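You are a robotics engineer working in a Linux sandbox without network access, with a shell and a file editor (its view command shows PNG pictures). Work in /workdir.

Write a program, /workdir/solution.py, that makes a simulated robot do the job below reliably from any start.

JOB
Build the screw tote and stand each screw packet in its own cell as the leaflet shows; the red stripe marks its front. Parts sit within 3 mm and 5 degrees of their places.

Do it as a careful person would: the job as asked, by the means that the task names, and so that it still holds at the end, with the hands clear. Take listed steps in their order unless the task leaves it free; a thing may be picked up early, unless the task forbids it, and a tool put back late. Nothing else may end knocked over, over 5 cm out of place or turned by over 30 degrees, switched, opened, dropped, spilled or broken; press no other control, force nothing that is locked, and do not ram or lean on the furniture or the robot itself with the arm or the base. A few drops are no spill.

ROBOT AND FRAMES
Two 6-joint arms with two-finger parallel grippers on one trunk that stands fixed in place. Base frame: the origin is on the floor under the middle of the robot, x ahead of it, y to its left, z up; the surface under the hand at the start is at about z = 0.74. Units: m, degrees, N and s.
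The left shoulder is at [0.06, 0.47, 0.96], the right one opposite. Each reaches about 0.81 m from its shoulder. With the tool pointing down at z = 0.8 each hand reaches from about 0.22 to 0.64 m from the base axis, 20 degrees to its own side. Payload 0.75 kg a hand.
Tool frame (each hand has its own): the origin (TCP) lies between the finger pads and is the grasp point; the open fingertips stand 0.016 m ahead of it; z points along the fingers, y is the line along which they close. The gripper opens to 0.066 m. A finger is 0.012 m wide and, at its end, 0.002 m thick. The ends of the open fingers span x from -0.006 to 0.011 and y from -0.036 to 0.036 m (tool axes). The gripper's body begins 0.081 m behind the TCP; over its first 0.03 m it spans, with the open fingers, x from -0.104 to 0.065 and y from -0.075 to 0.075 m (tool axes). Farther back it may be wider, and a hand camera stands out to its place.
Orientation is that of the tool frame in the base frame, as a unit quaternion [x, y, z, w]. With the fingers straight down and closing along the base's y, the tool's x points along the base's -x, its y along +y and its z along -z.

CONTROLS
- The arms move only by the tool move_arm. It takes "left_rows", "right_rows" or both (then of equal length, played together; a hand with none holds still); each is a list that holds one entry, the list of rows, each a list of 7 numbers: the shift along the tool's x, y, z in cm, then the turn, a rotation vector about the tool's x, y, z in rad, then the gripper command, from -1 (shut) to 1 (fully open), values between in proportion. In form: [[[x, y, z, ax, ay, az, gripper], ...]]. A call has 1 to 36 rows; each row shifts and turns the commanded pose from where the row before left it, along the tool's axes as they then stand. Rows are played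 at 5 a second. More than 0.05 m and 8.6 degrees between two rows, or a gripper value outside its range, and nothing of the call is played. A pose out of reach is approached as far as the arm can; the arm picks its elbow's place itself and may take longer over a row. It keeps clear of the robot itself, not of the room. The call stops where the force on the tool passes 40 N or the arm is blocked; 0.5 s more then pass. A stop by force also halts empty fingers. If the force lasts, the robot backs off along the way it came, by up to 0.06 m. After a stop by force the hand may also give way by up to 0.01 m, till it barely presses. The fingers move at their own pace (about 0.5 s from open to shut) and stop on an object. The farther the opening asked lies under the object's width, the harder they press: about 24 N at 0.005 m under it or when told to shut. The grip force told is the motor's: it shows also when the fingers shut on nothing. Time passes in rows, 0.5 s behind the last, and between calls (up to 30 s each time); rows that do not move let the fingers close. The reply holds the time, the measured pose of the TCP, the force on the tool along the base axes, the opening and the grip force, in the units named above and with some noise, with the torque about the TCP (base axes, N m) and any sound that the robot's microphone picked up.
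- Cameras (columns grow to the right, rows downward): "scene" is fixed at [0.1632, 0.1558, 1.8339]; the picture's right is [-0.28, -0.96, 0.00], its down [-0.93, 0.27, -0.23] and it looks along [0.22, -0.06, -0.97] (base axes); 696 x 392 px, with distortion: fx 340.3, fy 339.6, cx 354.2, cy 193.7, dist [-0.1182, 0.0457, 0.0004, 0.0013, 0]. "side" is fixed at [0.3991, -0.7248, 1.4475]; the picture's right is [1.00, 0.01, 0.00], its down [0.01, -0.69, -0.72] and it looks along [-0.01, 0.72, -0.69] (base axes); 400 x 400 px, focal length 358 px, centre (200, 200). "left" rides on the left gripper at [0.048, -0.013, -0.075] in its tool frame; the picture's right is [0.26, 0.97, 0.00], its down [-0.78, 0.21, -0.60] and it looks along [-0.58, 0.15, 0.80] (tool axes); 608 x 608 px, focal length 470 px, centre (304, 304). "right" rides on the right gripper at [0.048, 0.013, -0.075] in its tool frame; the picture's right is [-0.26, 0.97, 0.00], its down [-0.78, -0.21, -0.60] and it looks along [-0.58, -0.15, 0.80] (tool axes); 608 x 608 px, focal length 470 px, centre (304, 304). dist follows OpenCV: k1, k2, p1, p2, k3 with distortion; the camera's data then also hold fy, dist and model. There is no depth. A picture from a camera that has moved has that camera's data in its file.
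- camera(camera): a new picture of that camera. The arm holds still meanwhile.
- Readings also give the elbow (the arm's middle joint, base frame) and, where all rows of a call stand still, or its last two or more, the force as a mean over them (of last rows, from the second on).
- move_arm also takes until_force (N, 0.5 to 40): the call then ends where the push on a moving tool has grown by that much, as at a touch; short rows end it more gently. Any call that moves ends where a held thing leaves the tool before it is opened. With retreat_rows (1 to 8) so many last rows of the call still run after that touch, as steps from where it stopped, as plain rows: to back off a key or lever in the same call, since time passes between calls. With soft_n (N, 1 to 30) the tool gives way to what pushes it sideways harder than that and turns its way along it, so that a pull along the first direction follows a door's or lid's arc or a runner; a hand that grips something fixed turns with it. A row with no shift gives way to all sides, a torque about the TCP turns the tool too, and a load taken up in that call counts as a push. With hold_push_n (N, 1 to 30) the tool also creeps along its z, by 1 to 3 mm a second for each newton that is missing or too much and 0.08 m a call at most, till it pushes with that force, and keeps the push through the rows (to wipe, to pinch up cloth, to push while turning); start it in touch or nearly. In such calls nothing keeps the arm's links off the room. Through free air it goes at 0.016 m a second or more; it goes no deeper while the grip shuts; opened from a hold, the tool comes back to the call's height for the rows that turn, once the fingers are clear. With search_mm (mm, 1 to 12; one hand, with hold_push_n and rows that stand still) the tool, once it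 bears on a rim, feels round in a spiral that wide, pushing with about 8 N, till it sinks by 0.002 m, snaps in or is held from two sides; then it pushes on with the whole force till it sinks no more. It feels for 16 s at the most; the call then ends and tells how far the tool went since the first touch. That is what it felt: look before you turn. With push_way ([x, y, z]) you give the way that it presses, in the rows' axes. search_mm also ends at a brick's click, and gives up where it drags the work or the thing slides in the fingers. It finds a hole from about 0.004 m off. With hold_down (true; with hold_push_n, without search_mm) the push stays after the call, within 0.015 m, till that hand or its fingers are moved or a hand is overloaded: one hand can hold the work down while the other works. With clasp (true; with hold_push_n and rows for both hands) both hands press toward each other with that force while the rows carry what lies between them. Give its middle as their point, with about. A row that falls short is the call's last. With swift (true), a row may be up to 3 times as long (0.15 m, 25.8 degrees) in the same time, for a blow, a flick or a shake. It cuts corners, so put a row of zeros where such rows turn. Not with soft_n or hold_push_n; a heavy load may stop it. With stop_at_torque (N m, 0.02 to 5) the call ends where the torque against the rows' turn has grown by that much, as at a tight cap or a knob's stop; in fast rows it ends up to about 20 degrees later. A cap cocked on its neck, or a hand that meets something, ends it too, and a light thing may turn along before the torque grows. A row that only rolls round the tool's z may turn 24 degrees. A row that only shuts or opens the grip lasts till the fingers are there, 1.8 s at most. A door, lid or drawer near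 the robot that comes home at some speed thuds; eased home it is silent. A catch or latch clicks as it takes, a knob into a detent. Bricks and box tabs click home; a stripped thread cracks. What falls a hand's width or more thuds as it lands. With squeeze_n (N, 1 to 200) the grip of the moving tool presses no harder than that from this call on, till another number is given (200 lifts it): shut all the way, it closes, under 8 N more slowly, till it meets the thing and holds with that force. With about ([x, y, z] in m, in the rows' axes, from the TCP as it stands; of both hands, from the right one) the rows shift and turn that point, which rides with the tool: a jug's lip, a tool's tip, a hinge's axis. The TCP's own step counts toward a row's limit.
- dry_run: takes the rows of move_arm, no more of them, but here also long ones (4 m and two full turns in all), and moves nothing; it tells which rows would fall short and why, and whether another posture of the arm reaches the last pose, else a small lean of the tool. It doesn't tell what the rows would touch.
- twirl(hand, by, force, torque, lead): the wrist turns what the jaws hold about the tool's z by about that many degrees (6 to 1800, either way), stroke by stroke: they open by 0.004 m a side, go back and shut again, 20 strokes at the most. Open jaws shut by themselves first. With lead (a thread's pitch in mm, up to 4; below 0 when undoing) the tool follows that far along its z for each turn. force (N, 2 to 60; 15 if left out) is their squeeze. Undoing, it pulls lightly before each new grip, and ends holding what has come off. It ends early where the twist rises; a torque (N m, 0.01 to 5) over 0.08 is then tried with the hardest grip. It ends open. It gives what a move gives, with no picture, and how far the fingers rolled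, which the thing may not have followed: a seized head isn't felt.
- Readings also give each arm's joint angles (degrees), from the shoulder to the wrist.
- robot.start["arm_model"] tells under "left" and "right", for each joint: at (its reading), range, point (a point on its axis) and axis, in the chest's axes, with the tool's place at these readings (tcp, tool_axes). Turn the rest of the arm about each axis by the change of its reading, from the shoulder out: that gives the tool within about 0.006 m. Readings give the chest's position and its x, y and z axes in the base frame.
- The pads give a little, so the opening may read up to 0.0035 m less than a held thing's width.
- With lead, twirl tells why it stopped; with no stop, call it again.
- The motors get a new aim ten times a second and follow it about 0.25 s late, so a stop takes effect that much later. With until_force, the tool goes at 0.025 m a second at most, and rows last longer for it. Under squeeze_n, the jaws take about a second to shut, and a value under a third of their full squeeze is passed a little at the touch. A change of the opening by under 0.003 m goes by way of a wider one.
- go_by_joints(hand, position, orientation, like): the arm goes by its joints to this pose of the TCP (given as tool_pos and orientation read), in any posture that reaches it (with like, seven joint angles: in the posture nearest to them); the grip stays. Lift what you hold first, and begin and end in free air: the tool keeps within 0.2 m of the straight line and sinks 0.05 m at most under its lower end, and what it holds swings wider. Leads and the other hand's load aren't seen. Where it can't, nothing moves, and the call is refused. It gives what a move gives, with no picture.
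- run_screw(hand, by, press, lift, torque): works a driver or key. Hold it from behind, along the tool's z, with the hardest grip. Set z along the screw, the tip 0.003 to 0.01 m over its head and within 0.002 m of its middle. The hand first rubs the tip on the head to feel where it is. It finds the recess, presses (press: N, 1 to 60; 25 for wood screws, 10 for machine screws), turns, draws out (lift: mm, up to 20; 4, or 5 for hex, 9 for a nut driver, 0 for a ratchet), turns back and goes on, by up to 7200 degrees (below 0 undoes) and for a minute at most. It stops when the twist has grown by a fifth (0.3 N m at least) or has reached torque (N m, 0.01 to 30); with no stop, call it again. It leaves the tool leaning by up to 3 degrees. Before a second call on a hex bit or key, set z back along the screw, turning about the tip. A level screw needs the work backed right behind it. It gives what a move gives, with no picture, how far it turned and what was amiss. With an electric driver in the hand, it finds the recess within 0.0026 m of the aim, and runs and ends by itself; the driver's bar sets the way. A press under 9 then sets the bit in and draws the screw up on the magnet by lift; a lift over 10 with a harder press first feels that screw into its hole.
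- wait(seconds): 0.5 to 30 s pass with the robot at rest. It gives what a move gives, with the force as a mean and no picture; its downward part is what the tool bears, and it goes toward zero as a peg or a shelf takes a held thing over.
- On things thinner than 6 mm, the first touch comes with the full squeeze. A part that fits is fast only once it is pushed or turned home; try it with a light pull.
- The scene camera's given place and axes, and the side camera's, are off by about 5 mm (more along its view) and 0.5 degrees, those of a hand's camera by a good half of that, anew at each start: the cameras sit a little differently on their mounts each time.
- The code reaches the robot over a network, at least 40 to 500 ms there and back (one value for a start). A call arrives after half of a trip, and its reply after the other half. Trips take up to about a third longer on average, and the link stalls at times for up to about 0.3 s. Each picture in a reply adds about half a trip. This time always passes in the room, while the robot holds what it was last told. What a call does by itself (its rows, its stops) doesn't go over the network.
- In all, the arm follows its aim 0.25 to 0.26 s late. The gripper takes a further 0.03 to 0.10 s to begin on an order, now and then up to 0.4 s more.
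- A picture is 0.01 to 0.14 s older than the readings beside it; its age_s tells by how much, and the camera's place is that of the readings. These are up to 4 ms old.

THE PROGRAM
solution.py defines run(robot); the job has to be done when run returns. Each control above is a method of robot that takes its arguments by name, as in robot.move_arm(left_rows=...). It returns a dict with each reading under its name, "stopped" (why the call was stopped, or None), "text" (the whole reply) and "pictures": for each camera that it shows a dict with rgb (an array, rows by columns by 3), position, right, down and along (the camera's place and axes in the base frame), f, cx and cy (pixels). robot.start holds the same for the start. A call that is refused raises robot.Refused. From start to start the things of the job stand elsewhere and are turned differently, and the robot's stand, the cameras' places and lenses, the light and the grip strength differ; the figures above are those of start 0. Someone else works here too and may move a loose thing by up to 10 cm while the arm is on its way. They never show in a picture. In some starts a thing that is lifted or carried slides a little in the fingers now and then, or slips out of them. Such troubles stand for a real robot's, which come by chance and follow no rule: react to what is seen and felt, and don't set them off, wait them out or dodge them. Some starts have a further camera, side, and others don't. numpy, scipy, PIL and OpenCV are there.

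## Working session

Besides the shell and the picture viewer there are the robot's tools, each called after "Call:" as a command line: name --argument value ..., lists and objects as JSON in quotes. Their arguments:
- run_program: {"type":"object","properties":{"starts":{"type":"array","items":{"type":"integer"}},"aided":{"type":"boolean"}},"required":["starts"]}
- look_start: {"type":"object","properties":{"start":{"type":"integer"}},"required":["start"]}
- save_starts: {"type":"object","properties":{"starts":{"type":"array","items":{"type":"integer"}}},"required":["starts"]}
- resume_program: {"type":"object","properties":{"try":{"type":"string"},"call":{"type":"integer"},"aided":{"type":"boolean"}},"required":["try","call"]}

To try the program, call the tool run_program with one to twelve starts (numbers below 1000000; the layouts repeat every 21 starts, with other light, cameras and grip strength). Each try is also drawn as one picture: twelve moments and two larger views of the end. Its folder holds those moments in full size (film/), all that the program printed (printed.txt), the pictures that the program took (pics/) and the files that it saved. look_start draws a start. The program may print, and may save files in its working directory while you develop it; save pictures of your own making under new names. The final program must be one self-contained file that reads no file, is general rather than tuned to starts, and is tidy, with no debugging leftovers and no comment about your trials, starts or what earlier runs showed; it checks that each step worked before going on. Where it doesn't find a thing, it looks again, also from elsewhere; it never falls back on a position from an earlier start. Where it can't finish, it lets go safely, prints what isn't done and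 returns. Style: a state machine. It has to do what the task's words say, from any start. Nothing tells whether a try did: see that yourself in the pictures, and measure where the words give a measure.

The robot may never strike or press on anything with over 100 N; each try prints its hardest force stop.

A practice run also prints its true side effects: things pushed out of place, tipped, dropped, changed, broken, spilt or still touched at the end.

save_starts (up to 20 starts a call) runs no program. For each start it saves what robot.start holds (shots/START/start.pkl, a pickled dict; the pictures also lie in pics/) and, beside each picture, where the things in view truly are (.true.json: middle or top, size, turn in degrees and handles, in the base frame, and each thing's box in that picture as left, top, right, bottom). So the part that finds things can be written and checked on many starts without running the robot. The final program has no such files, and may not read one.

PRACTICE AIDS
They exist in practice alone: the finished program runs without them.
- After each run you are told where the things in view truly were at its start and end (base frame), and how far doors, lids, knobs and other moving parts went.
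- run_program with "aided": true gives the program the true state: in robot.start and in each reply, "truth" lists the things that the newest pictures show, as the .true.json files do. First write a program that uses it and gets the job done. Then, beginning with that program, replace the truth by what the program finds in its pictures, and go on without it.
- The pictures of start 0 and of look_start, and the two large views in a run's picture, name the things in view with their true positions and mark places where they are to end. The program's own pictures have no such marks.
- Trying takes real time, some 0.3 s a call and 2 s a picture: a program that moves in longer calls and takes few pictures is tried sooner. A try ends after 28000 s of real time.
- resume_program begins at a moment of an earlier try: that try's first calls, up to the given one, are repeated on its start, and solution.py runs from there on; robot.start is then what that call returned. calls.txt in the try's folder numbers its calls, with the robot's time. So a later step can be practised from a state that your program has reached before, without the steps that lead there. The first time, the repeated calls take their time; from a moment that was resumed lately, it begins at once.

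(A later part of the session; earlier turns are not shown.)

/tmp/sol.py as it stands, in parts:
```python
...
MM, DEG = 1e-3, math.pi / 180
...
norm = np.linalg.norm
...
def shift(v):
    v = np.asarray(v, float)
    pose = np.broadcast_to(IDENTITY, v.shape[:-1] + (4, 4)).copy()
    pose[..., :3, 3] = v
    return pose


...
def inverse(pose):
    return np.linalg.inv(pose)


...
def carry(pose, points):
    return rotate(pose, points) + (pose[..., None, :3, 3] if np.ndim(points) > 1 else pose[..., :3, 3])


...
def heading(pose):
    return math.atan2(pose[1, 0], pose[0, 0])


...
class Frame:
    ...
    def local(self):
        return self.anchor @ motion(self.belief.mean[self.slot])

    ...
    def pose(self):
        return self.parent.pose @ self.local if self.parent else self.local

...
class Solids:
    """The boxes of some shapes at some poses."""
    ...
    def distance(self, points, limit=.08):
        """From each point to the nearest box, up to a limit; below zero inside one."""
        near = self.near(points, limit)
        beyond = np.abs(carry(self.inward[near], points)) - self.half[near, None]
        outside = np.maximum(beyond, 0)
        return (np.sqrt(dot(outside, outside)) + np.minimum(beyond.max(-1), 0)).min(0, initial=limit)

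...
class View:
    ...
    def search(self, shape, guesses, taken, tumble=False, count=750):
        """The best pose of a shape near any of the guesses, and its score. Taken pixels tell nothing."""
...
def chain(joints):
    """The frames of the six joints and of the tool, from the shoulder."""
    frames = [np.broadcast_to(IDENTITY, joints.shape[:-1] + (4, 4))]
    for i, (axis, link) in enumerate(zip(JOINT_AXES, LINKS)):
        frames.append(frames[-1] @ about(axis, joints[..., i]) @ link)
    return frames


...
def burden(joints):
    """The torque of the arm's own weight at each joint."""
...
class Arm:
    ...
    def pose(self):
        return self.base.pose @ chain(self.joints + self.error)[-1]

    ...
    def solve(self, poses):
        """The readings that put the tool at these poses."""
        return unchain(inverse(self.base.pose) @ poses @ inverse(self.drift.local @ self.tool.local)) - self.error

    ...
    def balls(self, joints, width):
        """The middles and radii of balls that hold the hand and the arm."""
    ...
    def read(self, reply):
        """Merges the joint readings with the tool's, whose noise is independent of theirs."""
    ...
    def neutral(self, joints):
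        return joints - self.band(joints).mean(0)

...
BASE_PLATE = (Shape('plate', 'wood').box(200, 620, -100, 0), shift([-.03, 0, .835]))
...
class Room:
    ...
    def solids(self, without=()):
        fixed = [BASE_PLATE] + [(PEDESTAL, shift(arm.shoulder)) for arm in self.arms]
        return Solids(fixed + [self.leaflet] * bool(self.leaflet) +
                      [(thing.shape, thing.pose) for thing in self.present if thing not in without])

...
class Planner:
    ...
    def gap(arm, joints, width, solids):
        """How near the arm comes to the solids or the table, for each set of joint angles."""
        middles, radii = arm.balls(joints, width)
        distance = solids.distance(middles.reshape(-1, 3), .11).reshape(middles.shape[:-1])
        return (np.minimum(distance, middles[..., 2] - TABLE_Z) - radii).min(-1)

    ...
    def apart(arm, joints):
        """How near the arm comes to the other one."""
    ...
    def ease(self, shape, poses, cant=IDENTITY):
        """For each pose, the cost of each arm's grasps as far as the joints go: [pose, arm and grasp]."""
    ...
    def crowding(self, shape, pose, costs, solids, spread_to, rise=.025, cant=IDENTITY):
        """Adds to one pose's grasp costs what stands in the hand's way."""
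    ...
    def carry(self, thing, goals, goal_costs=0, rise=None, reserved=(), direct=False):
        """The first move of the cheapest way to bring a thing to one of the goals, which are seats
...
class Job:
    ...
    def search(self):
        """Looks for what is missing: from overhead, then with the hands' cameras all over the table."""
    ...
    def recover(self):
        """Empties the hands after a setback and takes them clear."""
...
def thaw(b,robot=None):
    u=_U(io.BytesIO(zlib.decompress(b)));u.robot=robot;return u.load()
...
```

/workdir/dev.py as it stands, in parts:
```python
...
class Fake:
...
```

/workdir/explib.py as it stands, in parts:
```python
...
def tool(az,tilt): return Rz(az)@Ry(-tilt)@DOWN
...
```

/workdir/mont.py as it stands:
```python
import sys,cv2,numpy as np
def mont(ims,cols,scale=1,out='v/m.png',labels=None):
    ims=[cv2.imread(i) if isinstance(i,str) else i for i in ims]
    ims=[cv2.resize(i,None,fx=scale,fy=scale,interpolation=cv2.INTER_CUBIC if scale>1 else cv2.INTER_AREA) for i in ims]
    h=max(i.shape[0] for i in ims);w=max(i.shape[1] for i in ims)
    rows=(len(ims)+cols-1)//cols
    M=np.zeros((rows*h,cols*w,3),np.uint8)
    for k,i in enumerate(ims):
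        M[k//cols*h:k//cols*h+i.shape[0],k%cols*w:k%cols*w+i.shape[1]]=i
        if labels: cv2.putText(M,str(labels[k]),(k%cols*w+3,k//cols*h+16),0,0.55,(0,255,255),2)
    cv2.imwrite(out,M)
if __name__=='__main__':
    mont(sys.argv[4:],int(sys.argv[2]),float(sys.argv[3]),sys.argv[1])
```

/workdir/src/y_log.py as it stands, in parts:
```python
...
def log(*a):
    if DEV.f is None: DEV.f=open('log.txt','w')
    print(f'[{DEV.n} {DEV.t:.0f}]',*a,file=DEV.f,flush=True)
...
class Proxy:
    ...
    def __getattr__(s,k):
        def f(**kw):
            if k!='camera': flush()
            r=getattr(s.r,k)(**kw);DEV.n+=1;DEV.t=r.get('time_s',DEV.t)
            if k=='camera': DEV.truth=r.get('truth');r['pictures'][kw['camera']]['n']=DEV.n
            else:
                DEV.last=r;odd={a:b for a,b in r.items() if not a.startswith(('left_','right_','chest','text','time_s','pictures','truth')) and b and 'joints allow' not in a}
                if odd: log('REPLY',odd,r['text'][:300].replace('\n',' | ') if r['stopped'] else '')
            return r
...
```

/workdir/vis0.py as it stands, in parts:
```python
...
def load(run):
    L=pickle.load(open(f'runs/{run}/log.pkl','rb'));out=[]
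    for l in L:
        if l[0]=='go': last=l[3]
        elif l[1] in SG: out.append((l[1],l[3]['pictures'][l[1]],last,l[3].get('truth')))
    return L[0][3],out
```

```bash
cd /workdir
cat > lg <<'E'
#!/bin/bash
# lg 023_start21 from to [regex]
awk -v a=$2 -v b=$3 '{n=substr($1,2)+0; if(n>=a&&n<=b)print}' /workdir/runs/$1/log.txt | grep -E "${4:-.}" | sed -E 's/ +/ /g; s/\[ /[/g; s/\. / /g; s/ real .*//' | cut -c1-${W:-150}
E
chmod +x lg; echo "print=lambda *a,_p=print:None if a[0].startswith('Setback') else _p(*a)" >> src/y_log.py
grep -h END runs/023*/log.txt; ./lg 023_start21 0 9999 'TROUBLE|PLAN short' | head -8; n=$(grep -m1 TROUBLE runs/023_start21/log.txt | tr -d '[' | cut -d' ' -f1); ./lg 023_start21 $((n-14)) $n | grep -v "fit.*\(packet\|rail\|post\)"
```

```text
[550 985] END real 1310
[835 1685] END real 2237
[1022 1777] END real 2367
[112 270] END real 258
[844 1887] END real 2259
[713 1338] END real 1663
[707 1491] END real 1853
[452 783] END real 898
[393 695] PLAN short wall left from [446 346 770.] to [320 128 758.] lean 0 0 at [0 0 31.] w 0.006 final True (np.float64(0.0), np.int64(0)) 0.2s
[427 754] PLAN short wall left from [481 365 770.] to [328 -88 759.] lean 30 30 at [0 0 31.] w 0.006 final True (np.float64(2.6), np.int64(0)) 0.2s
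[463 815] TROUBLE the left arm cannot follow a line there ['insert', 'run', 'enter', 'glide', 'line']
[471 829] PLAN short wall left from [467 230 762.] to [328 -85 758.] lean 30 30 at [0 0 31.] w 0.006 final True (np.float64(2.5), np.int64(0)) 0.3s
[474 838] TROUBLE the short wall has moved ['pick', 'pick']
[475 838] PLAN short wall left from [490 253 762.] to [328 -85 758.] lean 15 15 at [-30 0 31.] w 0.006 final True (np.float64(3.0), np.int64(0)) 0.3s
[477 842] TROUBLE the short wall has moved ['pick', 'pick']
[486 864] TROUBLE the short wall is not where it was seen ['choose', 'inspect']
[450 798] fit@449 floor n236 q0.61 z11 [-0.2 0 0.4 0 0.1 0.1]
[450 798] fit@449 short wall n64 q0.91 z11 [1.2 0.2 -0.2 0.2 -1.1 0.6]
[450 798] fit@450 floor n97 q0.82 z3 [-1.4 -1.3 -0 0.1 -0 0.3]
[450 798] fit@450 short wall n45 q0.93 z3 [2.5 0 -2.2 0.4 -0.6 0 ]
[450 798] ERR short wall True [5.93 -5.68 41.72 0.01 -1.74 -0.12] sd [0.66 0.28 0.78 0.26 0.7 0.28]
[451 800] move left rows3 to [326.9 -96.6 870 ] err [1.5 -4.3 15 ] dq [0.11 0.27 -3.38 -0.4 1.57 1.24] w 0.0049
[453 800] fit@452 floor n262 q0.90 z17 [-0.6 1.3 -0.1 -0.2 -0 -0.1]
[453 800] fit@452 short wall n50 q0.88 z27 [-2.5 -0.1 2.6 0.3 0.4 0.1]
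[453 800] fit@453 floor n119 q0.85 z2 [-0.2 0 -0.1 0 0 0 ]
[453 800] fit@453 short wall n43 q0.93 z2 [0.2 -0 -0.2 0.2 0.3 0.1]
[453 800] ERR short wall True [3.91 -11.51 68.89 -0.52 -1.16 -0.07] sd [0.35 0.18 0.31 0.19 0.36 0.15]
[454 803] move left rows7 to [324.4 -78.7 846.3] err [1.2 3 -4.6] dq [0.18 0.33 0.15 -0.05 0.28 0.07] w 0.0049
[455 804] move left rows1 to [324.2 -81.8 849.6] err [1 -0.1 1.7] dq [0.07 0.02 -0.36 -0.02 0.33 0.26] w 0.0049
[456 805] move left rows1 to [322.6 -80.7 845.4] err [-0.6 1 -2.5] dq [-0 0 0.45 -0.02 -0.27 0.27] w 0.0049
[457 807] move left rows1 to [324.7 -84.4 855.1] err [1.5 -2.8 7.2] dq [-0.02 0.01 -1.29 0.08 0.8 -0.03] w 0.0049
[458 813] move left rows27 to [325.3 -88 840.8] err [1.9 -2.6 3.9] dq [0.13 0.37 -1.46 -0.13 0.44 0.06] w 0.0049
[460 813] fit@459 floor n242 q0.81 z4 [0 -0 -0.2 -0 -0 0 ]
[460 813] fit@459 short wall n61 q0.87 z3 [-3.1 0.2 -0.1 -0.5 5.5 -0.1]
[460 813] fit@460 floor n107 q0.87 z5 [-0.1 -0.5 -0.3 0.1 -0 0 ]
[460 813] fit@460 short wall n40 q0.95 z0 [2.5 0.2 -0.8 0 -0.1 0.1]
[460 813] ERR short wall True [0.43 -3.2 39.07 -1.13 5.32 0.24] sd [0.73 0.19 0.67 0.31 0.68 0.28]
[461 815] move left rows4 to [325.3 -89.3 851.6] err [0.3 -1.2 -2.6] dq [0.1 0.61 -0.8 -0.38 0.08 0.17] w 0.0049
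[463 815] fit@462 floor n252 q0.89 z6 [-0 -0.2 -0.1 0 -0 -0 ]
[463 815] fit@462 short wall n64 q0.94 z3 [-2.5 0.2 1 -0.2 0.4 0.4]
[463 815] fit@463 floor n113 q0.86 z1 [-0 0 -0 0 -0 -0.]
[463 815] fit@463 short wall n38 q0.89 z2 [2 0 -1.4 0.4 0 -0.1]
[463 815] ERR short wall True [-0.84 -4.74 48.65 -1.13 6.23 0.52] sd [0.69 0.17 0.58 0.26 0.6 0.23]
[463 815] TROUBLE the left arm cannot follow a line there ['insert', 'run', 'enter', 'glide', 'line']
[463 815] STATE recover short wall
```

```bash
cd /workdir && cat > t.py <<'E'
from dev import *
M=[m for f in glob.glob('runs/023*/moves.pkl') for m in pickle.load(open(f,'rb'))]
g=np.array([m[3] for m in M]);q=np.array([m[6] for m in M]);c=np.array([m[4] for m in M]);q0=np.array([m[2] for m in M])
e=norm((chain(q)[-1]-chain(g)[-1])[:,:3,3],axis=1)/MM
for lo,hi in itertools.pairwise([30,80,110,125,135,140,145,150,153,156,159,162,170]):
    k=(g[:,2]/DEG>=lo)&(g[:,2]/DEG<hi)
    if k.sum(): print(lo,k.sum(),'span %.3f'%norm(chain(np.array([0,0,lo*DEG,0,0,0]))[3][:3,3]),'err50/80/95',np.percentile(e[k],[50,80,95]).round(1),'dq',((q-g)[k][:,1:3]/DEG).mean(0),((q-g)[k][:,1:3]/DEG).std(0))
print(q.max(0)/DEG,q.min(0)/DEG)
E
python3 t.py; for r in runs/023*; do grep -B1 "do not get around" $r/log.txt | grep -v "^--" | sed -E 's/ +/ /g; s/\[.pick.*//' | cut -c1-130 | paste - - | sed "s/^/${r#*start} /; s/TROUBLE the fingers do not get around//"; done
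```

```text
30 1498 span 0.598 err50/80/95 [2.2 3.9 7.1] dq [-0.04  0.02] [0.4  0.64]
80 978 span 0.500 err50/80/95 [2.  3.5 6.4] dq [-0.03 -0.01] [0.34 0.44]
110 260 span 0.394 err50/80/95 [1.9 3.1 5.9] dq [ 0.13 -0.01] [0.36 0.41]
125 156 span 0.331 err50/80/95 [2.7 4.8 7.1] dq [ 0.3  -0.06] [0.51 0.47]
135 34 span 0.286 err50/80/95 [1.2 1.8 3.3] dq [-0.02  0.08] [0.19 0.17]
140 10 span 0.262 err50/80/95 [1.9 2.2 4.6] dq [-0.    0.08] [0.22 0.24]
145 7 span 0.238 err50/80/95 [1.  1.3 1.6] dq [ 0.07 -0.09] [0.23 0.15]
150 1 span 0.213 err50/80/95 [1.8 1.8 1.8] dq [-0.26  0.13] [0. 0.]
153 2 span 0.198 err50/80/95 [1.6 2.  2.2] dq [0.19 0.04] [0.29 0.05]
[102.5   65.49 153.43 136.63 106.11 164.21] [ -93.19  -26.4    17.77 -106.8    14.19 -160.98]
24 [483 996] move left rows1 to [656. 393.8 857.1] err [-2.4 0.9 -8.3] dq [ 0.05 0.2 1.17 0.03 -0.61 0.99] w 0.017	[483 996]  the handle 
24 [557 1138] move left rows1 to [506.5 569.7 760. ] err [ 8.4 2.1 -0.9] dq [ 0.05 1.1 -2. -0.06 0.44 0.33] w 0.0329	[557 1138]  the rail 
24 [569 1156] move left rows1 to [505.4 572.5 763.2] err [4.9 2.2 2.2] dq [ 0.16 0.18 -0.92 -0.11 0.15 0.06] w 0.0329	[569 1156]  the rail 
24 [814 1638] move left rows1 to [576.5 624.3 756.7] err [-1.6 1. -6.2] dq [ 0.2 0.85 -0.37 -0.17 0.13 0.28] w 0.0507	[814 1638]  the holder 
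34 [168 402] move right rows1 to [ 669.9 -108.7 790.5] err [-1.3 -1.5 -4.8] dq [-0.03 0.14 0.52 0.05 -0.35 -0.44] w 0.0328	[168 402]  the post 
34 [412 934] move left rows1 to [519.4 305.2 792.2] err [ 4.4 -2.6 3.5] dq [-0.01 0.02 -0.91 0.03 0.08 -0.31] w 0.0168	[412 934]  the short wall 
34 [773 1701] move right rows1 to [ 354.7 -186.6 814.8] err [3.1 2.9 2.4] dq [ 0.06 -0.06 -0.49 -0.21 -0.19 0.12] w 0.0632	[773 1701]  the green packet 
36 [75 190] move right rows1 to [345.6 20.2 800.9] err [1.1 0.4 3.8] dq [-0.01 -0.09 -0.59 -0.2 0.67 0.11] w 0.0329	[75 190]  the post 
36 [162 373] move left rows1 to [535.7 101.8 776. ] err [ 1.2 -1.3 6.6] dq [ 0.01 -0.45 -0.41 -0.17 0.54 -0.12] w 0.066	[162 373]  the floor ['make_room', 'drag_floor', 'pick']
36 [240 534] move left rows1 to [530. 281.6 800. ] err [ 2.4 -0.9 3.2] dq [ 0.01 0. -0.69 -0.01 0.45 0.01] w 0.0329	[240 534]  the post 
36 [562 1181] move left rows1 to [640.1 375.8 870.5] err [2.6 0.2 5.4] dq [ 0.04 -0.07 -0.86 0.06 0.3 0.11] w 0.0168	[562 1181]  the handle 
39 [170 338] move left rows1 to [548.6 110.8 775.6] err [ 2.5 -1.8 6. ] dq [ 0.01 -0.37 -0.39 0.03 0.04 0.03] w 0.066	[170 338]  the floor ['make_room', 'drag_floor', 'pick']
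39 [309 575] move left rows1 to [566.1 432.8 797.4] err [-0.8 2.7 -3.1] dq [ 0.35 0.18 0.34 -0.15 -0.42 0.25] w 0.0166	[309 575]  the divider 
```

```bash
cd /workdir && for s in 33 39; do n=$(grep -m1 "TROUBLE.*out of reach" runs/023_start$s/log.txt | tr -d '[' | cut -d' ' -f1); W=330 ./lg 023_start$s $((n-2)) $((n+2)) | grep -v "fit" ; echo; done; grep -h REPLY runs/023*/log.txt | sed -E 's/^[^ ]+ [^ ]+ //; s/[0-9.]+/N/g' | cut -c1-220 | sort | uniq -c | sort -rn | head
```

```text
[66 176] move left rows7 to [420.2 452.9 847.1] err [-0.4 0.8 -0.3] dq [0.12 0.03 0.02 -0.01 0.08 0.08] w 0.033
[66 176] STATE make_room post
[67 176] PLAN rail right from [214 -142 748.] to [350 -530 740.] lean 0 0 at [0 0 8.] w 0.022 final True (np.float64(2.5), np.int64(0)) 0.3s
[67 176] STATE pick rail
[68 182] REPLY {'right hand out of reach, approached as far as the arm can': "row 22 (row 22: the arm would meet the robot's body; short by 0.009 m and 2.0 degrees)"} 
[68 182] TROUBLE the right arm stopped: out of reach ['pick', 'pick', 'travel', 'reach', 'follow', 'send']
[68 182] STATE recover rail
[70 185] move right rows7 to [231.9 -144.2 860.6] err [-0.9 -1.1 -2 ] dq [0.18 0.06 0.37 -0.29 -0.35 0.2 ] w 0.066
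[70 185] STATE make_room rail

[428 757] move left rows5 to [405.1 72.2 858.2] err [-8.6 1.6 5.6] dq [1.04 0.43 -2.26 -4.93 4.84 3.17] w 0.0048
[429 758] move left rows2 to [403.4 71.7 861.2] err [-10.6 1.2 11.6] dq [1.23 0.16 -3 -6.06 6.33 3.72] w 0.0048
[430 759] REPLY {'left hand out of reach, approached as far as the arm can': 'row 3 (row 3: the arm would meet the other arm; short by 0.004 m and 2.0 degrees)'} 
[430 759] TROUBLE the left arm stopped: out of reach ['insert', 'run', 'enter', 'settle', 'glide', 'follow', 'send']
[430 759] STATE recover long wall
[431 760] REPLY {'left hand out of reach, approached as far as the arm can': 'row 1 (row 1: the arm would meet the other arm; short by 0.025 m and 2.0 degrees)'} 
[431 760] TROUBLE the left arm stopped: out of reach ['recover', 'lift', 'glide', 'follow', 'send']
[431 760] STATE recover long wall
[432 761] REPLY {'left hand out of reach, approached as far as the arm can': 'row 1 (row 1: the arm would meet the other arm; short by 0.027 m and 3.0 degrees)'} 
[432 761] TROUBLE the left arm stopped: out of reach ['recover', 'lift', 'glide', 'follow', 'send']
[432 761] STATE recover long wall

    455 REPLY {'stops so far': 'N, the hardest at N N'} 
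     22 REPLY {'left hand out of reach, approached as far as the arm can': 'row N (row N: the arm would meet the other arm; short by N m and N degrees)'} 
     11 REPLY {'right hand out of reach, approached as far as the arm can': "row N (row N: the arm would meet the robot's body; short by N m and N degrees)"} 
      4 REPLY {'stopped': 'stopped in row N (right hand): the force on the tool passed its limit at N N (the readings are from after the stop); the commanded pose is now the measured one', 'stops so far': 'N, the hardest at N N'
      1 REPLY {'stopped': 'stopped in row N (right hand): the held thing left the tool; the commanded pose is now the measured one', 'stops so far': 'N, the hardest at N N', 'stopped in row N (right hand)': 'the held thing left 
      1 REPLY {'stopped': 'stopped in row N (left hand): the force on the tool passed its limit at N N (the readings are from after the stop); the commanded pose is now the measured one', 'stops so far': 'N, the hardest at N N',
```

```bash
cd /workdir && cat > t.py <<'E'
from dev import *
for f in sorted(glob.glob('runs/023*/moves.pkl'))+glob.glob('runs/021*/moves.pkl'):
  A=pickle.load(open(f,'rb'))
  for side in ('left','right'):
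    M=[m for m in A if m[0]==side and m[7] is None]
    g=np.array([m[3] for m in M]);q=np.array([m[6] for m in M]);c=np.array([m[4] for m in M]);w=np.array([m[5] for m in M])
    e=(chain(q)[-1]-chain(g)[-1])[:,:3,3]/MM
    ld=np.array([burden(x)[1] for x in g]);d=(q-c)/DEG
    o=[];res=np.zeros_like(d)
    for j in range(6):
        B=np.c_[np.ones(len(d)),-w[:,j]] if j!=1 else np.c_[np.ones(len(d)),-w[:,j],ld-7,-w[:,j]*(ld-7)]
        k=np.linalg.lstsq(B,d[:,j],None)[0];res[:,j]=d[:,j]-B@k;o.append('%.2f±%.2f'%tuple(k[:2]))
    e2=(chain(g+res*DEG)[-1]-chain(g)[-1])[:,:3,3]/MM
    print(f[5:16],side[0],len(M),'sd',(1.48*np.median(np.abs(e),0)).round(1),'fit',(1.48*np.median(np.abs(e2),0)).round(1),' '.join(o))
E
python3 t.py
```

```text
023_start21 l 93 sd [2.  1.1 2.2] fit [3.  1.6 2.4] -0.30±0.29 1.65±1.43 0.14±0.59 -0.04±0.25 0.07±0.27 -0.29±0.23
023_start21 r 54 sd [0.8 0.9 1.2] fit [0.9 1.3 0.8] 0.05±0.20 1.41±1.22 0.11±0.34 -0.10±0.18 0.20±0.23 0.16±0.04
023_start24 l 189 sd [1.6 1.4 2.3] fit [4.  3.1 5.1] 0.22±0.23 1.11±1.22 1.31±1.03 -0.41±0.53 -0.68±0.48 0.44±0.85
023_start24 r 54 sd [1.1 1.  1.9] fit [0.9 1.5 1.6] 0.10±0.19 1.64±1.24 -0.22±0.33 -0.09±0.20 0.21±0.21 0.12±0.14
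023_start25 l 149 sd [1.7 1.1 2.1] fit [2.7 1.8 2.3] 0.07±0.24 1.80±1.42 -0.32±0.74 -0.20±0.18 0.31±0.40 0.26±0.40
023_start25 r 119 sd [0.8 1.1 1.8] fit [1.  1.1 1.9] -0.07±0.15 1.38±1.23 0.55±0.49 0.03±0.23 -0.15±0.38 -0.12±0.18
023_start33 l 19 sd [1.1 1.2 1.9] fit [1.4 1.7 1.3] 0.02±0.15 1.29±1.19 0.46±0.53 0.03±0.20 -0.09±0.26 0.10±0.13
023_start33 r 25 sd [0.9 1.2 1.1] fit [0.8 0.8 1.1] -0.06±0.19 1.31±1.21 0.31±0.53 -0.10±0.25 0.02±0.28 -0.03±0.18
023_start34 l 135 sd [1.  0.9 1.3] fit [1.4 1.3 1.6] 0.03±0.22 1.33±1.24 0.21±0.60 0.00±0.13 0.12±0.34 0.21±0.20
023_start34 r 133 sd [1.3 1.4 1.7] fit [1.5 1.4 1.6] 0.22±0.18 1.19±1.35 0.73±0.58 -0.37±0.18 -0.09±0.24 0.28±0.20
023_start35 l 141 sd [1.1 0.9 1.1] fit [1.1 1.5 1.2] -0.07±0.26 1.49±1.28 -0.15±0.51 -0.08±0.29 0.34±0.24 0.02±0.23
023_start35 r 83 sd [0.8 0.9 1.4] fit [0.9 1.  1.5] -0.09±0.13 1.02±1.24 0.30±0.49 0.04±0.40 0.13±0.35 -0.31±0.38
023_start36 l 140 sd [1.1 1.2 1.9] fit [1.4 1.  1.7] 0.01±0.16 1.35±1.22 0.52±0.44 -0.11±0.25 -0.25±0.15 0.02±0.13
023_start36 r 82 sd [1.1 1.1 1.9] fit [1.3 1.4 1.9] -0.12±0.11 1.19±1.18 0.61±0.46 -0.01±0.06 -0.03±0.15 -0.19±0.17
023_start39 l 100 sd [1.4 1.6 2.2] fit [2.6 2.3 2.2] 0.27±0.25 1.00±1.13 0.78±0.74 0.05±0.16 -0.28±0.32 0.22±0.41
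023_start39 r 52 sd [1.  0.8 1.3] fit [0.8 0.8 1.2] 0.01±0.13 1.38±1.26 0.47±0.51 -0.04±0.15 -0.05±0.32 -0.08±0.12
021_start0/ l 62 sd [0.8 0.8 2.1] fit [0.9 1.2 1.1] 0.18±0.14 1.23±1.17 0.47±0.54 -0.19±0.12 -0.03±0.40 0.38±0.21
021_start0/ r 43 sd [1.2 0.9 1.5] fit [1.  0.9 0.9] 0.12±0.17 1.45±1.25 0.10±0.43 -0.08±0.33 0.19±0.25 0.19±0.15
```

```bash
cd /workdir && cat > t.py <<'E'
from dev import *
def band(q):
    load=burden(q)[1];return np.array([0,-.1+.235*load,.25,0,.1,0])*DEG,np.array([.15,.42+.118*load,.45,.25,.25,.15])*DEG
for s,side in (('21','left'),('24','left'),('39','left'),('34','right')):
    A=pickle.load(open(f'runs/023_start{s}/moves.pkl','rb'));M=[m for m in A if m[0]==side and (m[7] is None or m[8]>9)]
    P=[];Q=[]
    for m in M:
        mid,half=band(m[3]);P.append(chain(m[4])[-1]);Q.append(chain(m[6]-mid+half*m[5])[-1])
    P,Q=np.array(P),np.array(Q)
    print(s,side)
    for k in np.array_split(np.arange(len(M)),9):
        dp=(Q-P)[k,:3,3]/MM;dr=Rotation.from_matrix(Q[k,:3,:3]@P[k,:3,:3].transpose(0,2,1)).as_rotvec()/DEG
        mad=lambda x:(1.48*np.median(np.abs(x-np.median(x,0)),0))
        print('  ',M[k[0]][1],np.median(dp,0).round(1),np.median(dr,0),'sd',mad(dp).round(1),mad(dr))
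E
python3 t.py; grep -c go_by_joints runs/023*/calls.txt
```

```text
21 left
   3 [ 0.3 -0.7  0.9] [-0.27 -0.12  0.01] sd [1.  1.  1.8] [0.11 0.34 0.16]
   87 [ 0.3 -0.7  1.2] [-0.13 -0.13 -0.01] sd [0.7 0.7 1.1] [0.09 0.1  0.11]
   120 [ 1.1 -1.2  0.5] [-0.1  -0.06 -0.01] sd [0.8 1.  2.1] [0.25 0.4  0.15]
   220 [-1.2 -3.5  1.1] [-0.14 -0.21 -0.08] sd [1.3 0.4 1.4] [0.29 0.17 0.12]
   291 [-1.3 -3.1  1. ] [-0.06 -0.05 -0.  ] sd [1.8 0.4 1.9] [0.21 0.32 0.13]
   329 [-2.9 -4.6 -1.3] [-0.06  0.1   0.02] sd [3.5 1.1 3.4] [0.22 0.34 0.2 ]
   390 [-2.4 -3.9 -1.8] [0.15 0.31 0.16] sd [3.9 0.7 1.4] [0.11 0.31 0.12]
   434 [ 0.8 -4.7  1.2] [-0.38 -0.13 -0.03] sd [2.5 2.2 1.2] [0.67 0.25 0.2 ]
   485 [ 0.1 -3.  -0.3] [-0.07  0.05  0.01] sd [0.5 1.1 1.4] [0.34 0.2  0.12]
24 left
   3 [-0.4  0.6  0.7] [-0.1   0.   -0.05] sd [0.8 1.  1.1] [0.18 0.08 0.14]
   121 [-1.2  0.9  2. ] [-0.18 -0.09  0.01] sd [1.4 1.1 1.5] [0.18 0.3  0.19]
   187 [-1.7  1.6  1.4] [-0.21 -0.2  -0.  ] sd [0.8 0.4 1.1] [0.1  0.26 0.11]
   269 [-1.4  1.9 -0.5] [-0.35 -0.15  0.11] sd [1.4 0.8 1.8] [0.18 0.18 0.15]
   370 [-1.9  1.5 -1.4] [-0.53 -0.03 -0.03] sd [0.6 1.2 1.7] [0.16 0.21 0.11]
   472 [-1.3  4.3 -0.7] [-0.37 -0.34 -0.47] sd [1.3 1.2 6.8] [0.14 0.47 0.42]
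   559 [5.  5.4 2.3] [-0.12 -0.94 -0.59] sd [13.1  2.4 11.1] [0.7  1.93 0.35]
   664 [-4.4  1.8  0.9] [-0.59  0.19  0.36] sd [5.1 4.8 6.5] [0.73 0.79 0.8 ]
   796 [-1.3  0.3 -1.5] [-1.02 -0.02 -1.12] sd [2.2 2.9 5.8] [0.57 0.56 1.14]
39 left
   3 [0.4 0.6 0.5] [-0.15 -0.01  0.03] sd [0.8 0.6 2. ] [0.19 0.15 0.14]
   60 [-0.3  1.2  0.4] [ 0.06 -0.21 -0.02] sd [0.4 0.8 1.2] [0.16 0.18 0.26]
   111 [0.1 1.3 1.3] [-0.06 -0.09 -0.01] sd [0.9 0.8 1. ] [0.17 0.2  0.41]
   162 [-0.4  0.1  4.4] [-0.35 -0.29 -0.01] sd [1.1 1.1 4.9] [0.29 0.26 0.23]
   185 [-0.9  2.8  0.4] [-0.1  -0.03  0.02] sd [1.2 1.1 0.8] [0.28 0.13 0.26]
   278 [-1.5  4.   1.7] [ 0.02 -0.32  0.01] sd [1.7 1.  2.2] [0.16 0.26 0.24]
   309 [-0.5  3.3  0.9] [-0.02 -0.38 -0.02] sd [1.1 0.6 1.6] [0.09 0.3  0.13]
   350 [1.5 4.9 3.2] [ 0.   -0.62 -0.16] sd [2.2 0.7 3.2] [0.16 0.48 0.12]
   384 [6.5 5.  6.5] [-0.24 -1.2   0.05] sd [5.5 2.3 2.4] [0.32 0.38 0.38]
34 right
   5 [-0.7 -0.8  0.5] [-0.03 -0.11 -0.07] sd [1.1 0.6 1.6] [0.28 0.17 0.14]
   94 [-0.3 -0.6  1.5] [-0.01 -0.18 -0.07] sd [0.9 0.3 1.1] [0.14 0.09 0.1 ]
   156 [-1.8 -0.   0.9] [-0.28  0.09  0.05] sd [1.  0.7 1.3] [0.32 0.09 0.12]
   235 [-0.6 -0.7  0.2] [-0.32 -0.2   0.02] sd [1.3 0.7 1.7] [0.15 0.19 0.18]
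   525 [-2.2 -0.5 -0.4] [-0.34 -0.18  0.02] sd [0.8 1.  0.9] [0.27 0.2  0.25]
   603 [-2.2 -0.   0.9] [-0.38 -0.19  0.18] sd [0.9 1.2 1.1] [0.25 0.15 0.24]
   661 [-2.3  0.4  1.1] [-0.65 -0.07  0.21] sd [1.3 1.3 1. ] [0.23 0.27 0.19]
   752 [-2.6  1.1 -0.3] [-0.39 -0.15  0.21] sd [1.1 0.6 1.7] [0.15 0.15 0.17]
   782 [-2.9  1.3  1. ] [-0.44 -0.06  0.2 ] sd [1.1 0.7 3. ] [0.24 0.22 0.1 ]
runs/023_start21/calls.txt:2
runs/023_start24/calls.txt:2
runs/023_start25/calls.txt:8
runs/023_start33/calls.txt:13
runs/023_start34/calls.txt:2
runs/023_start35/calls.txt:2
runs/023_start36/calls.txt:2
runs/023_start39/calls.txt:2
```

```bash
cd /workdir && grep -m3 move_arm runs/023_start24/calls.txt | cut -c1-260; ls runs/023_start24 | grep -v "^[ovs][0-9]"
```

```text
2 5.4 s move_arm
4 11.8 s move_arm
6 21.5 s move_arm
calls.txt
film
film.png
log.txt
moves.pkl
pics
printed.txt
solution.py
```

```bash
cd /workdir && cat > st.py <<'E'
"""st.py RUN: per start, one token per move: name arm lean/elbow #looks"""
import sys,glob,re,pickle,numpy as np
for d in sorted(glob.glob(f'runs/{sys.argv[1]}*'),key=lambda d:int(d.split('start')[1])):
    M={m[1]:m for m in pickle.load(open(d+'/moves.pkl','rb'))};o=[];cur=None;last=''
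    def close():
        global cur
        if cur:
            if cur[2]>int(sys.argv[2]): o.append(f'{cur[0]}/{cur[1]:.0f}#{cur[2]}@{cur[3]}')
            cur=None
    for l in open(d+'/log.txt'):
        n=int(l[1:].split()[0])
        if 'PLAN' in l: m=re.search(r'PLAN (.*) (left|right) .*lean (\d+) (\d+)',l);plan=m[1][:3]+m[2][0].upper()+m[4]
        if 'STATE' in l or 'TROUBLE' in l: close()
        if 'STATE insert' in l: cur=[plan,0,0,n]
        if cur and 'move' in l and n in M and M[n][7] and not cur[1]: cur[1]=np.degrees(M[n][3][2])
        if cur and 'ERR' in l: cur[2]+=1
        if 'TROUBLE' in l or 'CRASH' in l:
            t=re.sub(r'\b(the|is|a) ','',l.split('] ',1)[1].replace('TROUBLE ','').split(' [')[0])[:60]
            o.append('!' if t==last and o[-1][-1] in '!>' else f'<{n} {t}>');last=t
        if 'END' in l: o.append(l.strip())
    print(d[14:]+':',' '.join(o).replace('! !','!!'))
E
python3 st.py 023 0 | sed 's/<[0-9]* fingers[^>]*>//g'
```

```text
21: posR0/98#5@136 posR0/78#3@172 posR15/46#4@193 posL0/89#5@222 divL0/83#6@260 divL0/55#4@301 lonL0/77#4@332 lonL0/55#4@368 shoL0/98#4@404 shoL30/36#6@438 <463 left arm cannot follow line there> <474 short wall has moved> ! <486 short wall not where it was seen> shoL15/28#6@503 <547 left arm cannot follow line there> !! !! !! !! !! !! !! !! ! [550 985] END real 1310
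24: posL0/97#3@149 posL0/68#3@172 posL15/52#4@197 posL30/45#4@229 divL0/70#4@260 divL0/45#4@290 lonL0/69#8@322 lonL15/53#4@374 shoL0/84#4@406 <431 short wall has moved> shoL30/36#4@442 <474 handle has moved>  hanL0/42#4@497 raiR0/71#4@528  ! raiL0/89#11@583 redL1/78#11@684 yelR15/36#3@754 <772 no way found to seat purple packet> !! !! !! !! !!  [835 1685] END real 2237
25: posR0/98#3@163 posL45/83#5@189 posR0/76#3@223 posL0/86#7@245 divL0/82#4@290 divL0/61#4@322 lonL0/78#6@355 <392 left arm stopped: stopped in row 5 (left hand): force on too> lonL0/53#4@407 shoL0/96#4@441 shoL15/31#4@471 hanL0/59#4@506 raiR0/89#4@537 raiL15/81#9@569 purR0/60#18@621 redL0/89#3@753 bluL15/62#3@802 <825 right arm stopped: stopped in row 6 (right hand): force on t> <834 right arm stopped: stopped in row 7 (right hand): force on t> <843 right arm stopped: stopped in row 6 (right hand): force on t> ! oraR0/28#3@866 greR0/76#4@895 yelR15/62#3@929 <945 right arm stopped: stopped in row 4 (right hand): held thing> yelR0/53#4@959 [1022 1777] END real 2367
33: <68 right arm stopped: out of reach> !! !! !! !! !! [112 270] END real 258
34: posR15/102#4@138  posR45/77#3@181 posL0/82#3@206 posL30/51#4@232 divL0/80#4@260 divL0/58#4@288 lonL0/75#4@319 shoL0/94#4@349 lonL0/48#4@381  shoL30/39#4@423 hanL0/57#4@456 raiL0/97#6@486 raiR15/94#4@527 bluL0/72#3@577 purR0/55#3@606 yelR15/58#3@636 redL0/86#3@683 oraL15/32#3@729  greR0/73#3@786 [844 1887] END real 2259
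35: <53 red packet not where it was seen> posL0/105#3@186 posL0/85#3@210 posR30/97#3@234 posL15/62#4@257 divL0/81#4@289 divL0/60#4@321 lonL0/78#4@351 lonL0/52#4@384 shoL0/96#4@414 shoL30/36#4@448 hanL0/59#4@482 raiR0/92#4@510 raiL1/90#4@545 oraR1/34#3@574 purR1/64#3@604 bluL0/72#3@649 <666 no way found to seat green packet> !! !! !! !! !! [713 1338] END real 1663
36:  <115 green packet has moved>  posR0/70#3@188 posR0/94#3@213  posL0/77#9@253 posR15/37#3@309 divL0/70#4@333 divL0/53#4@364 lonL0/72#4@394 shoL0/89#8@426 lonL0/40#6@477 shoL30/37#6@520  hanL0/49#4@576 raiR0/87#4@607 raiL0/85#4@638 <658 no way found to seat red packet> !! !! !! !! !! [707 1491] END real 1853
39: <126 purple packet has moved>  posR0/85#3@196 posL0/109#3@222 posR0/57#5@246 posL0/89#3@284  divL0/88#4@323 divL0/62#4@355 lonL0/86#4@386 <412 long wall has moved> lonL0/62#2@423 <430 left arm stopped: out of reach> !! !! !! !! !! !! !! !! !! !! [452 783] END real 898
```

```bash
cd /workdir && sed -i "s/and 'joints allow' not in a/and 'joints allow' not in a and a!='stops so far'/" src/y_log.py; W=135 ./lg 023_start25 386 393 'move|PLAN|TROUBLE|fit.*(rack|long)'; echo; W=135 ./lg 023_start25 818 826 'move|PLAN|TROUBLE|fit.*orange'; echo;  W=135 ./lg 023_start25 920 960 'move|PLAN|TROUBLE|ERR|STATE' | sed 's/ dq [^w]*//'
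```

```text
[386 722] PLAN long wall left from [346 326 770.] to [393 24 758.] lean 0 0 at [0 0 31.] w 0.006 final True (np.float64(0.0), np.int64(
[387 731] move left rows30 to [340.8 326.9 840.9] err [-5.5 -2.1 -1.8] dq [-0.85 -0.29 0.92 0.16 -0.55 -0.94] w 0.0129
[389 732] fit@389 rack n27 q1.00 z5 [-0 -0.9 -0.1 -0 -0 0 ]
[389 732] fit@389 long wall n27 q1.00 z0 [0 -0.1 0 0 -0 -0 ]
[391 736] move left rows3 to [341.2 327 816.1] err [-4.8 -1.9 -1.1] dq [-0.77 -0.22 0.66 0.22 -0.23 -0.5 ] w 0.0175
[392 737] TROUBLE the left arm stopped: stopped in row 5 (left hand): the force on the tool passed its limit at 40 N (the readings are 

[819 1422] PLAN orange packet right from [327 -315 773.] to [360 25 759.] lean 0 0 at [0 0 52.] w 0.052000000000000005 final True (np.f
[820 1427] move right rows14 to [330.7 -310.2 856.7] err [3.8 1.9 1.8] dq [-0.16 0.31 -0.9 0.22 0.39 -0.16] w 0.0534
[822 1428] fit@822 orange packet n47 q1.00 z14 [0.1 2.3 -0.1 0.2 0 0.1]
[824 1431] move right rows3 to [331.6 -307.2 833 ] err [4.5 3.3 3 ] dq [0.09 0.13 -1.02 0.03 0.45 -0.21] w 0.0632
[825 1433] TROUBLE the right arm stopped: stopped in row 6 (right hand): the force on the tool passed its limit at 58 N (the readings a

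[923 1580] move right rows2 to [676.6 -315.8 831.3] err [0.5 -0.9 3.3]w 0.0632
[924 1583] move right rows5 to [682.1 -307.4 803.7] err [-0.2 1 -0.9]w 0.0632
[925 1584] move right rows1 to [683.3 -308 805.7] err [1 0.4 1.1]w 0.0632
[926 1585] move right rows1 to [680.7 -308 804 ] err [-1.7 0.4 -0.6]w 0.0632
[927 1586] move right rows1 to [684.6 -307.5 807.4] err [2.3 0.9 2.7]w 0.0632
[929 1590] move right rows5 to [685.4 -308.1 831.8] err [-0.5 -0.8 -4 ]w 0.0538
[929 1590] STATE insert yellow packet
[930 1595] move left rows20 to [272.3 547.1 993.4] err [2.2 -2.5 -7 ]w 0.0659
[931 1601] move right rows21 to [301.9 24.9 907.9] err [-0.5 1.1 -1.1]w 0.0538
[932 1601] ERR yellow packet True [-11.56 1.3 80.01 -0.1 10.81 1.83] sd [0.3 0.22 0.24 0.15 0.37 0.4 ]
[933 1603] move right rows6 to [299.3 27.1 895.4] err [-1.6 1 -1.3]w 0.0538
[934 1604] move right rows1 to [300.5 27.9 893.4] err [-0.6 1.8 -0.2]w 0.0538
[935 1606] move right rows1 to [300.3 25.5 892.4] err [-0.8 -0.5 -1.2]w 0.0538
[936 1607] move right rows1 to [301.2 27.1 892.2] err [0.1 1 -1.4]w 0.0538
[937 1609] move right rows7 to [300 25.7 876.5] err [-1.1 -0.4 -6.1]w 0.0538
[938 1609] ERR yellow packet True [1.43 -0.95 48.47 -0.25 -0.38 0.25] sd [0.2 0.17 0.19 0.13 0.2 0.2 ]
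[939 1612] move right rows5 to [300.4 24.7 858.6] err [-0.7 -1.6 -6.2]w 0.0538
[940 1614] move right rows5 to [302 26.2 839.5] err [0.8 -0.1 -7.1]w 0.0538
[941 1616] move right rows5 to [301.5 26.3 827.5] err [0.4 0 -0.1]w 0.0538
[942 1617] move right rows1 to [301.2 26.3 827.3] err [0 0 2.]w 0.0538
[943 1617] ERR yellow packet True [0.51 1.02 -0.88 0.48 0.13 -0.26] sd [0.22 0.25 0.17 0.17 0.22 0.19]
[945 1620] TROUBLE the right arm stopped: stopped in row 4 (right hand): the held thing left the tool; the commanded pose is now the me
[945 1620] STATE recover yellow packet
[948 1624] move right rows7 to [285 39.6 888.4] err [-1.7 -0.2 1.2]w 0.0616
[948 1624] STATE choose yellow packet
[949 1624] PLAN yellow packet right from [302 24 791.] to [301 24 759.] lean 0 0 at [0 -9 60.] w 0.052000000000000005 final True (np.fl
[949 1624] STATE pick yellow packet
[950 1632] move right rows28 to [289 22.5 879.5] err [-0.6 -0.8 -0.8]w 0.0616
[954 1636] move right rows3 to [287 23.2 852.2] err [-0 -2.1 -2.6]w 0.0655
[955 1638] move right rows4 to [287.6 25.7 829.2] err [0.4 0.4 -0.6]w 0.0655
[956 1639] move right rows1 to [287.7 25.5 832 ] err [0.5 0.2 2.1]w 0.0655
[957 1640] move right rows1 to [287.3 24.8 830.4] err [0 -0.5 0.5]w 0.0655
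[959 1645] move right rows10 to [287.1 25.4 885.4] err [-0.4 0.4 -0.1]w 0.0515
[959 1645] STATE insert yellow packet
[960 1646] move right rows3 to [288.4 24.5 912.4] err [-1.3 0.4 0.7]w 0.0515
```

```bash
cd /workdir && cat > t.py <<'E'
from dev import *
for s,n in (('24',772),('35',666),('36',658)):
    f=[f for f in sorted(glob.glob(f'runs/023_start{s}/s*recover.snap')) if int(f.split('/s')[-1][:4])>=n][0]
    j=thaw(open(f,'rb').read(),Fake(None));r=j.room;p=j.planner;p.whim=0
    seat=j.goals[0];th=[t for t in r.present if t.shape is seat.shape and not t.seat][0]
    print(s,th.name,(th.middle*1000).round(),'up',th.pose[2,:3].round(1),'floor',(r.floor.middle*1000).round(),round(heading(r.floor.pose)/DEG),'seat',((r.floor.pose@seat.local)[:3,3]*1000).round(),[norm((r.floor.pose@seat.local-a.base.pose)[:2,3]).round(3) for a in r.arms],[(a.error/DEG).round(1) for a in r.arms])
    goals=r.floor.pose@seat.local@th.shape.symmetries
    c=p.ease(th.shape,np.concatenate([[th.pose],goals]));so=r.solids([th])
    c2=np.array([p.crowding(th.shape,th.pose,c[0],so,opening)]+[p.crowding(th.shape,g,k,so,release,seat.entry+.015) for g,k in zip(goals,c[1:])])
    print('  ease',np.isfinite(c).reshape(len(c),2,-1).sum(2).tolist(),' crowd',np.isfinite(c2).reshape(len(c),2,-1).sum(2).tolist(),'site',(j.sites[0][:2,3]*1000).round())
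E
python3 t.py | sed 's/np.float64//g'
```

```text
24 purple packet [676. -92. 773.] up [0. 0. 1.] floor [407.  35. 749.] -92 seat [435. -31. 758.] [(0.624), (0.579)] [array([0.3, 0. , 0. , 1.8, 3.6, 1.1]), array([-0.5, -0.3, -0.2,  4. , -1. ,  0.1])]
  ease [[0, 0], [93, 120], [93, 120]]  crowd [[0, 0], [0, 0], [0, 0]] site [404.  30.]
35 green packet [ 540. -315.  773.] up [ 0. -0.  1.] floor [326.  19. 749.] -90 seat [297. -46. 758.] [(0.572), (0.488)] [array([ 0. ,  0.1, -0.1,  0.2, -0.4, -1.2]), array([-0.7, -0.1, -0.5,  2.5,  0.8,  1.1])]
  ease [[0, 148], [120, 169], [120, 169]]  crowd [[0, 133], [0, 0], [0, 0]] site [320.  20.]
36 red packet [ 451. -229.  773.] up [ 0. -0.  1.] floor [361.  20. 749.] 90 seat [389. -46. 758.] [(0.614), (0.532)] [array([-0.3, -0.4, -0.1,  0.5, -2.2, -6.1]), array([ 1.6, -0.2, -0. , -6.7, -0.3, -2.9])]
  ease [[0, 170], [96, 140], [96, 140]]  crowd [[0, 137], [0, 0], [0, 0]] site [356.  20.]
```

```bash
cd /workdir && cat > t.py <<'E'
from dev import *
for f in sorted(glob.glob('runs/023_start33/s*recover.snap'))[:10:2]:
    j=thaw(open(f,'rb').read(),Fake(None));a=j.room.arms[1];m,r=a.balls(a.joints,a.width);d=Solids([BASE_PLATE]).distance(m)-r;i=d.argmin()
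    g=a.solve(j.thing.pose@j.move.grasp@shift(-.05*Z));g0=a.solve(j.thing.pose@j.move.grasp)
    print((a.tool.pose[:3,3]*1e3).round(),a.tool.pose[:3,0].round(1),'gap',(d[i]*1e3).round(1),(carry(inverse(a.tool.pose),m[i])*1e3).round(),(m[i]*1e3).round(),'planned',(Planner.gap(a,np.array([g,g0]),a.width,Solids([BASE_PLATE]))*1e3).round(),(a.joints/DEG).round())
for f in sorted(glob.glob('runs/023_start39/s*recover.snap'))[4:7]:
    j=thaw(open(f,'rb').read(),Fake(None));a=j.room.arms[0];print(f[-18:],Planner.apart(a,a.joints)*1e3,[(b.error/DEG).round(1) for b in j.room.arms])
    j.room.belief.mean[:]=0;print('   nominal',Planner.apart(a,a.joints)*1e3,Planner.apart(a,a.neutral(a.joints))*1e3,a.bias.mean(0)/DEG)
E
python3 t.py; ./lg 023_start39 420 430 'move|ERR'
```

```text
[ 228. -143.  813.] [-0. -1.  0.] gap 9.7 [  8.  44. -20.] [ 186. -151.  837.] planned [ -7. -15.] [ 61.  20. 115.   6.  46. -31.]
[ 221. -143.  825.] [-0.7  0.7  0.1] gap 11.0 [  8. -42. -12.] [ 186. -165.  840.] planned [ -7. -15.] [ 62.  17. 116.   6.  47. 108.]
[ 222. -137.  832.] [-0.2 -1.   0. ] gap 9.3 [ 8. 40. -5.] [ 182. -137.  841.] planned [ -7. -15.] [ 62.  17. 114.   6.  49. -19.]
[ 222. -126.  823.] [-0.5  0.9  0.1] gap 8.3 [  8. -42. -12.] [ 183. -139.  838.] planned [ -7. -16.] [ 63.  20. 112.   6.  47. 121.]
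[ 221. -137.  826.] [-0.6  0.8  0.1] gap 9.6 [  8. -42. -12.] [ 184. -155.  841.] planned [ -7. -15.] [ 62.  18. 114.   6.  47. 114.]
s0430_recover.snap 41.16505998533083 [array([ 0.5, -0. , -0.5, -1.1,  0.3, -1. ]), array([ 0.7, -0.2, -0.2, -1.8, -0.7, -3.5])]
   nominal 32.10463610589219 25.46357272928966 [ 0.8  -0.42  0.71 -0.07 -0.24  0.86]
s0431_recover.snap 40.79885479154155 [array([ 0.5, -0. , -0.5, -1.1,  0.3, -1. ]), array([ 0.7, -0.2, -0.2, -1.8, -0.7, -3.5])]
   nominal 31.58625762274843 24.859218184155722 [ 0.8  -0.42  0.71 -0.07 -0.24  0.86]
s0432_recover.snap 40.74242778015024 [array([ 0.5, -0. , -0.5, -1.1,  0.3, -1. ]), array([ 0.7, -0.2, -0.2, -1.8, -0.7, -3.5])]
   nominal 31.495398857790015 24.770319352719504 [ 0.8  -0.42  0.71 -0.07 -0.24  0.86]
[420 744] move left rows1 to [461 402.6 790.3] err [0.6 1.2 -1.7] dq [0.17 0.39 -0.3 0.03 0.17 -0 ] w 0.0166
[421 745] move left rows1 to [461.1 402.8 791.1] err [0.7 1.4 -0.9] dq [0.16 0.16 -0.07 0.16 -0.11 0.03] w 0.0166
[423 748] move left rows5 to [466.7 404.6 818.9] err [4.3 1.4 1.7] dq [0.32 0.24 -0.87 -0.07 0.37 0.5 ] w 0.0048
[424 752] move left rows13 to [411.3 71.9 862.2] err [-6.8 0.7 -2.3] dq [-0.48 -0.86 2.06 -0.02 -1.01 -0.46] w 0.0048
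[425 752] ERR long wall True [-0.74 -7.39 59.83 -0.23 0.03 -0.19] sd [2.12 0.2 1.01 0.22 1.2 0.22]
[426 754] move right rows6 to [258.4 59.5 931.8] err [-2.3 0.5 0.5] dq [0.12 0.07 -0.36 0.45 0.39 0.17] w 0.066
[427 754] ERR long wall True [-1.75 -5.67 60.41 -0.05 0.17 -0.14] sd [0.21 0.31 0.19 0.36 0.16 0.21]
[428 757] move left rows5 to [405.1 72.2 858.2] err [-8.6 1.6 5.6] dq [1.04 0.43 -2.26 -4.93 4.84 3.17] w 0.0048
[429 758] move left rows2 to [403.4 71.7 861.2] err [-10.6 1.2 11.6] dq [1.23 0.16 -3 -6.06 6.33 3.72] w 0.0048
```

```bash
cd /workdir && cat > t.py <<'E'
from dev import *
def band(q):
    load=burden(q)[1];return np.array([0,-.1+.235*load,.25,0,.1,0])*DEG,np.array([.15,.42+.118*load,.45,.25,.25,.15])*DEG
D=[]
for f in glob.glob('runs/023*/moves.pkl'):
  A=pickle.load(open(f,'rb'))
  for side in('left','right'):
    D.append([(m[3],m[6]-m[4]-band(m[3])[0]+band(m[3])[1]*m[5],m[5],m[8],m[3]-m[2]) for m in A if m[0]==side and m[1]<(260 if side=='left' else 400) and m[7] is None])
for g in (0,.1,.2,.35,.5,.7):
    E=[]
    for d in D:
        b=np.zeros((2,6))
        for q,r,w,n,dq in d:
            e=r-np.where(w<0,b[0],b[1]);b=b+g*np.clip(e,-.6*DEG,.6*DEG)*[w<0,w>0]
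            E.append((n,q[2]/DEG,norm((chain(q+e)[-1]-chain(q)[-1])[:2,3])/MM,abs((chain(q+e)[-1]-chain(q)[-1])[2,3])/MM))
    E=np.array(E);print(g,[np.median(E[k,2:],0).round(2) for k in (E[:,0]==1,(E[:,0]>1)&(E[:,0]<7),(E[:,0]<7)&(E[:,1]<45),(E[:,0]<7)&(E[:,1]>45)&(E[:,1]<60),(E[:,0]<7)&(E[:,1]>60))])
for f in sorted(glob.glob('runs/023_start33/s*recover.snap'))[:10:2]:
    j=thaw(open(f,'rb').read(),Fake(None));a=j.room.arms[1];j.room.belief.mean[:]=0;print(Planner.gap(a,np.array([a.joints,a.joints-band(a.joints)[0]+band(a.joints)[1]*[0,1,0,0,0,0]]),a.width,Solids([BASE_PLATE]))*1e3,end='')
E
python3 t.py; grep -h -A6 "STATE insert" runs/023*/log.txt | grep -E "fit@[0-9]+ [a-z ]+ n" | grep -v floor | awk '{z=0; for(i=1;i<=NF;i++) if($i~/^z[0-9]/) z=substr($i,2)+0; if(z>25) print}' | sed -E 's/ +/ /g' | head -20
```

```text
0 [array([1.51, 1.81]), array([1.41, 1.38]), array([nan, nan]), array([1.82, 2.75]), array([1.28, 1.36])]
0.1 [array([1.19, 1.3 ]), array([1.21, 0.79]), array([nan, nan]), array([1.59, 1.79]), array([1.09, 0.81])]
0.2 [array([1.15, 1.06]), array([1.14, 0.75]), array([nan, nan]), array([1.42, 1.57]), array([1.06, 0.82])]
0.35 [array([1.06, 0.87]), array([1.09, 0.83]), array([nan, nan]), array([1.36, 1.49]), array([1.01, 0.72])]
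0.5 [array([1.05, 0.88]), array([1.06, 0.87]), array([nan, nan]), array([1.25, 1.35]), array([0.99, 0.7 ])]
0.7 [array([1.03, 0.94]), array([1.09, 0.9 ]), array([nan, nan]), array([1.25, 1.41]), array([0.96, 0.79])]
[8.22 9.83][ 9.3  10.66][ 8.36 10.03][6.85 8.23][7.95 9.42]
numpy/_core/fromnumeric.py:3860: RuntimeWarning: Mean of empty slice.
  return _methods._mean(a, axis=axis, dtype=dtype,
numpy/_core/_methods.py:136: RuntimeWarning: invalid value encountered in divide
  ret = um.true_divide(
```

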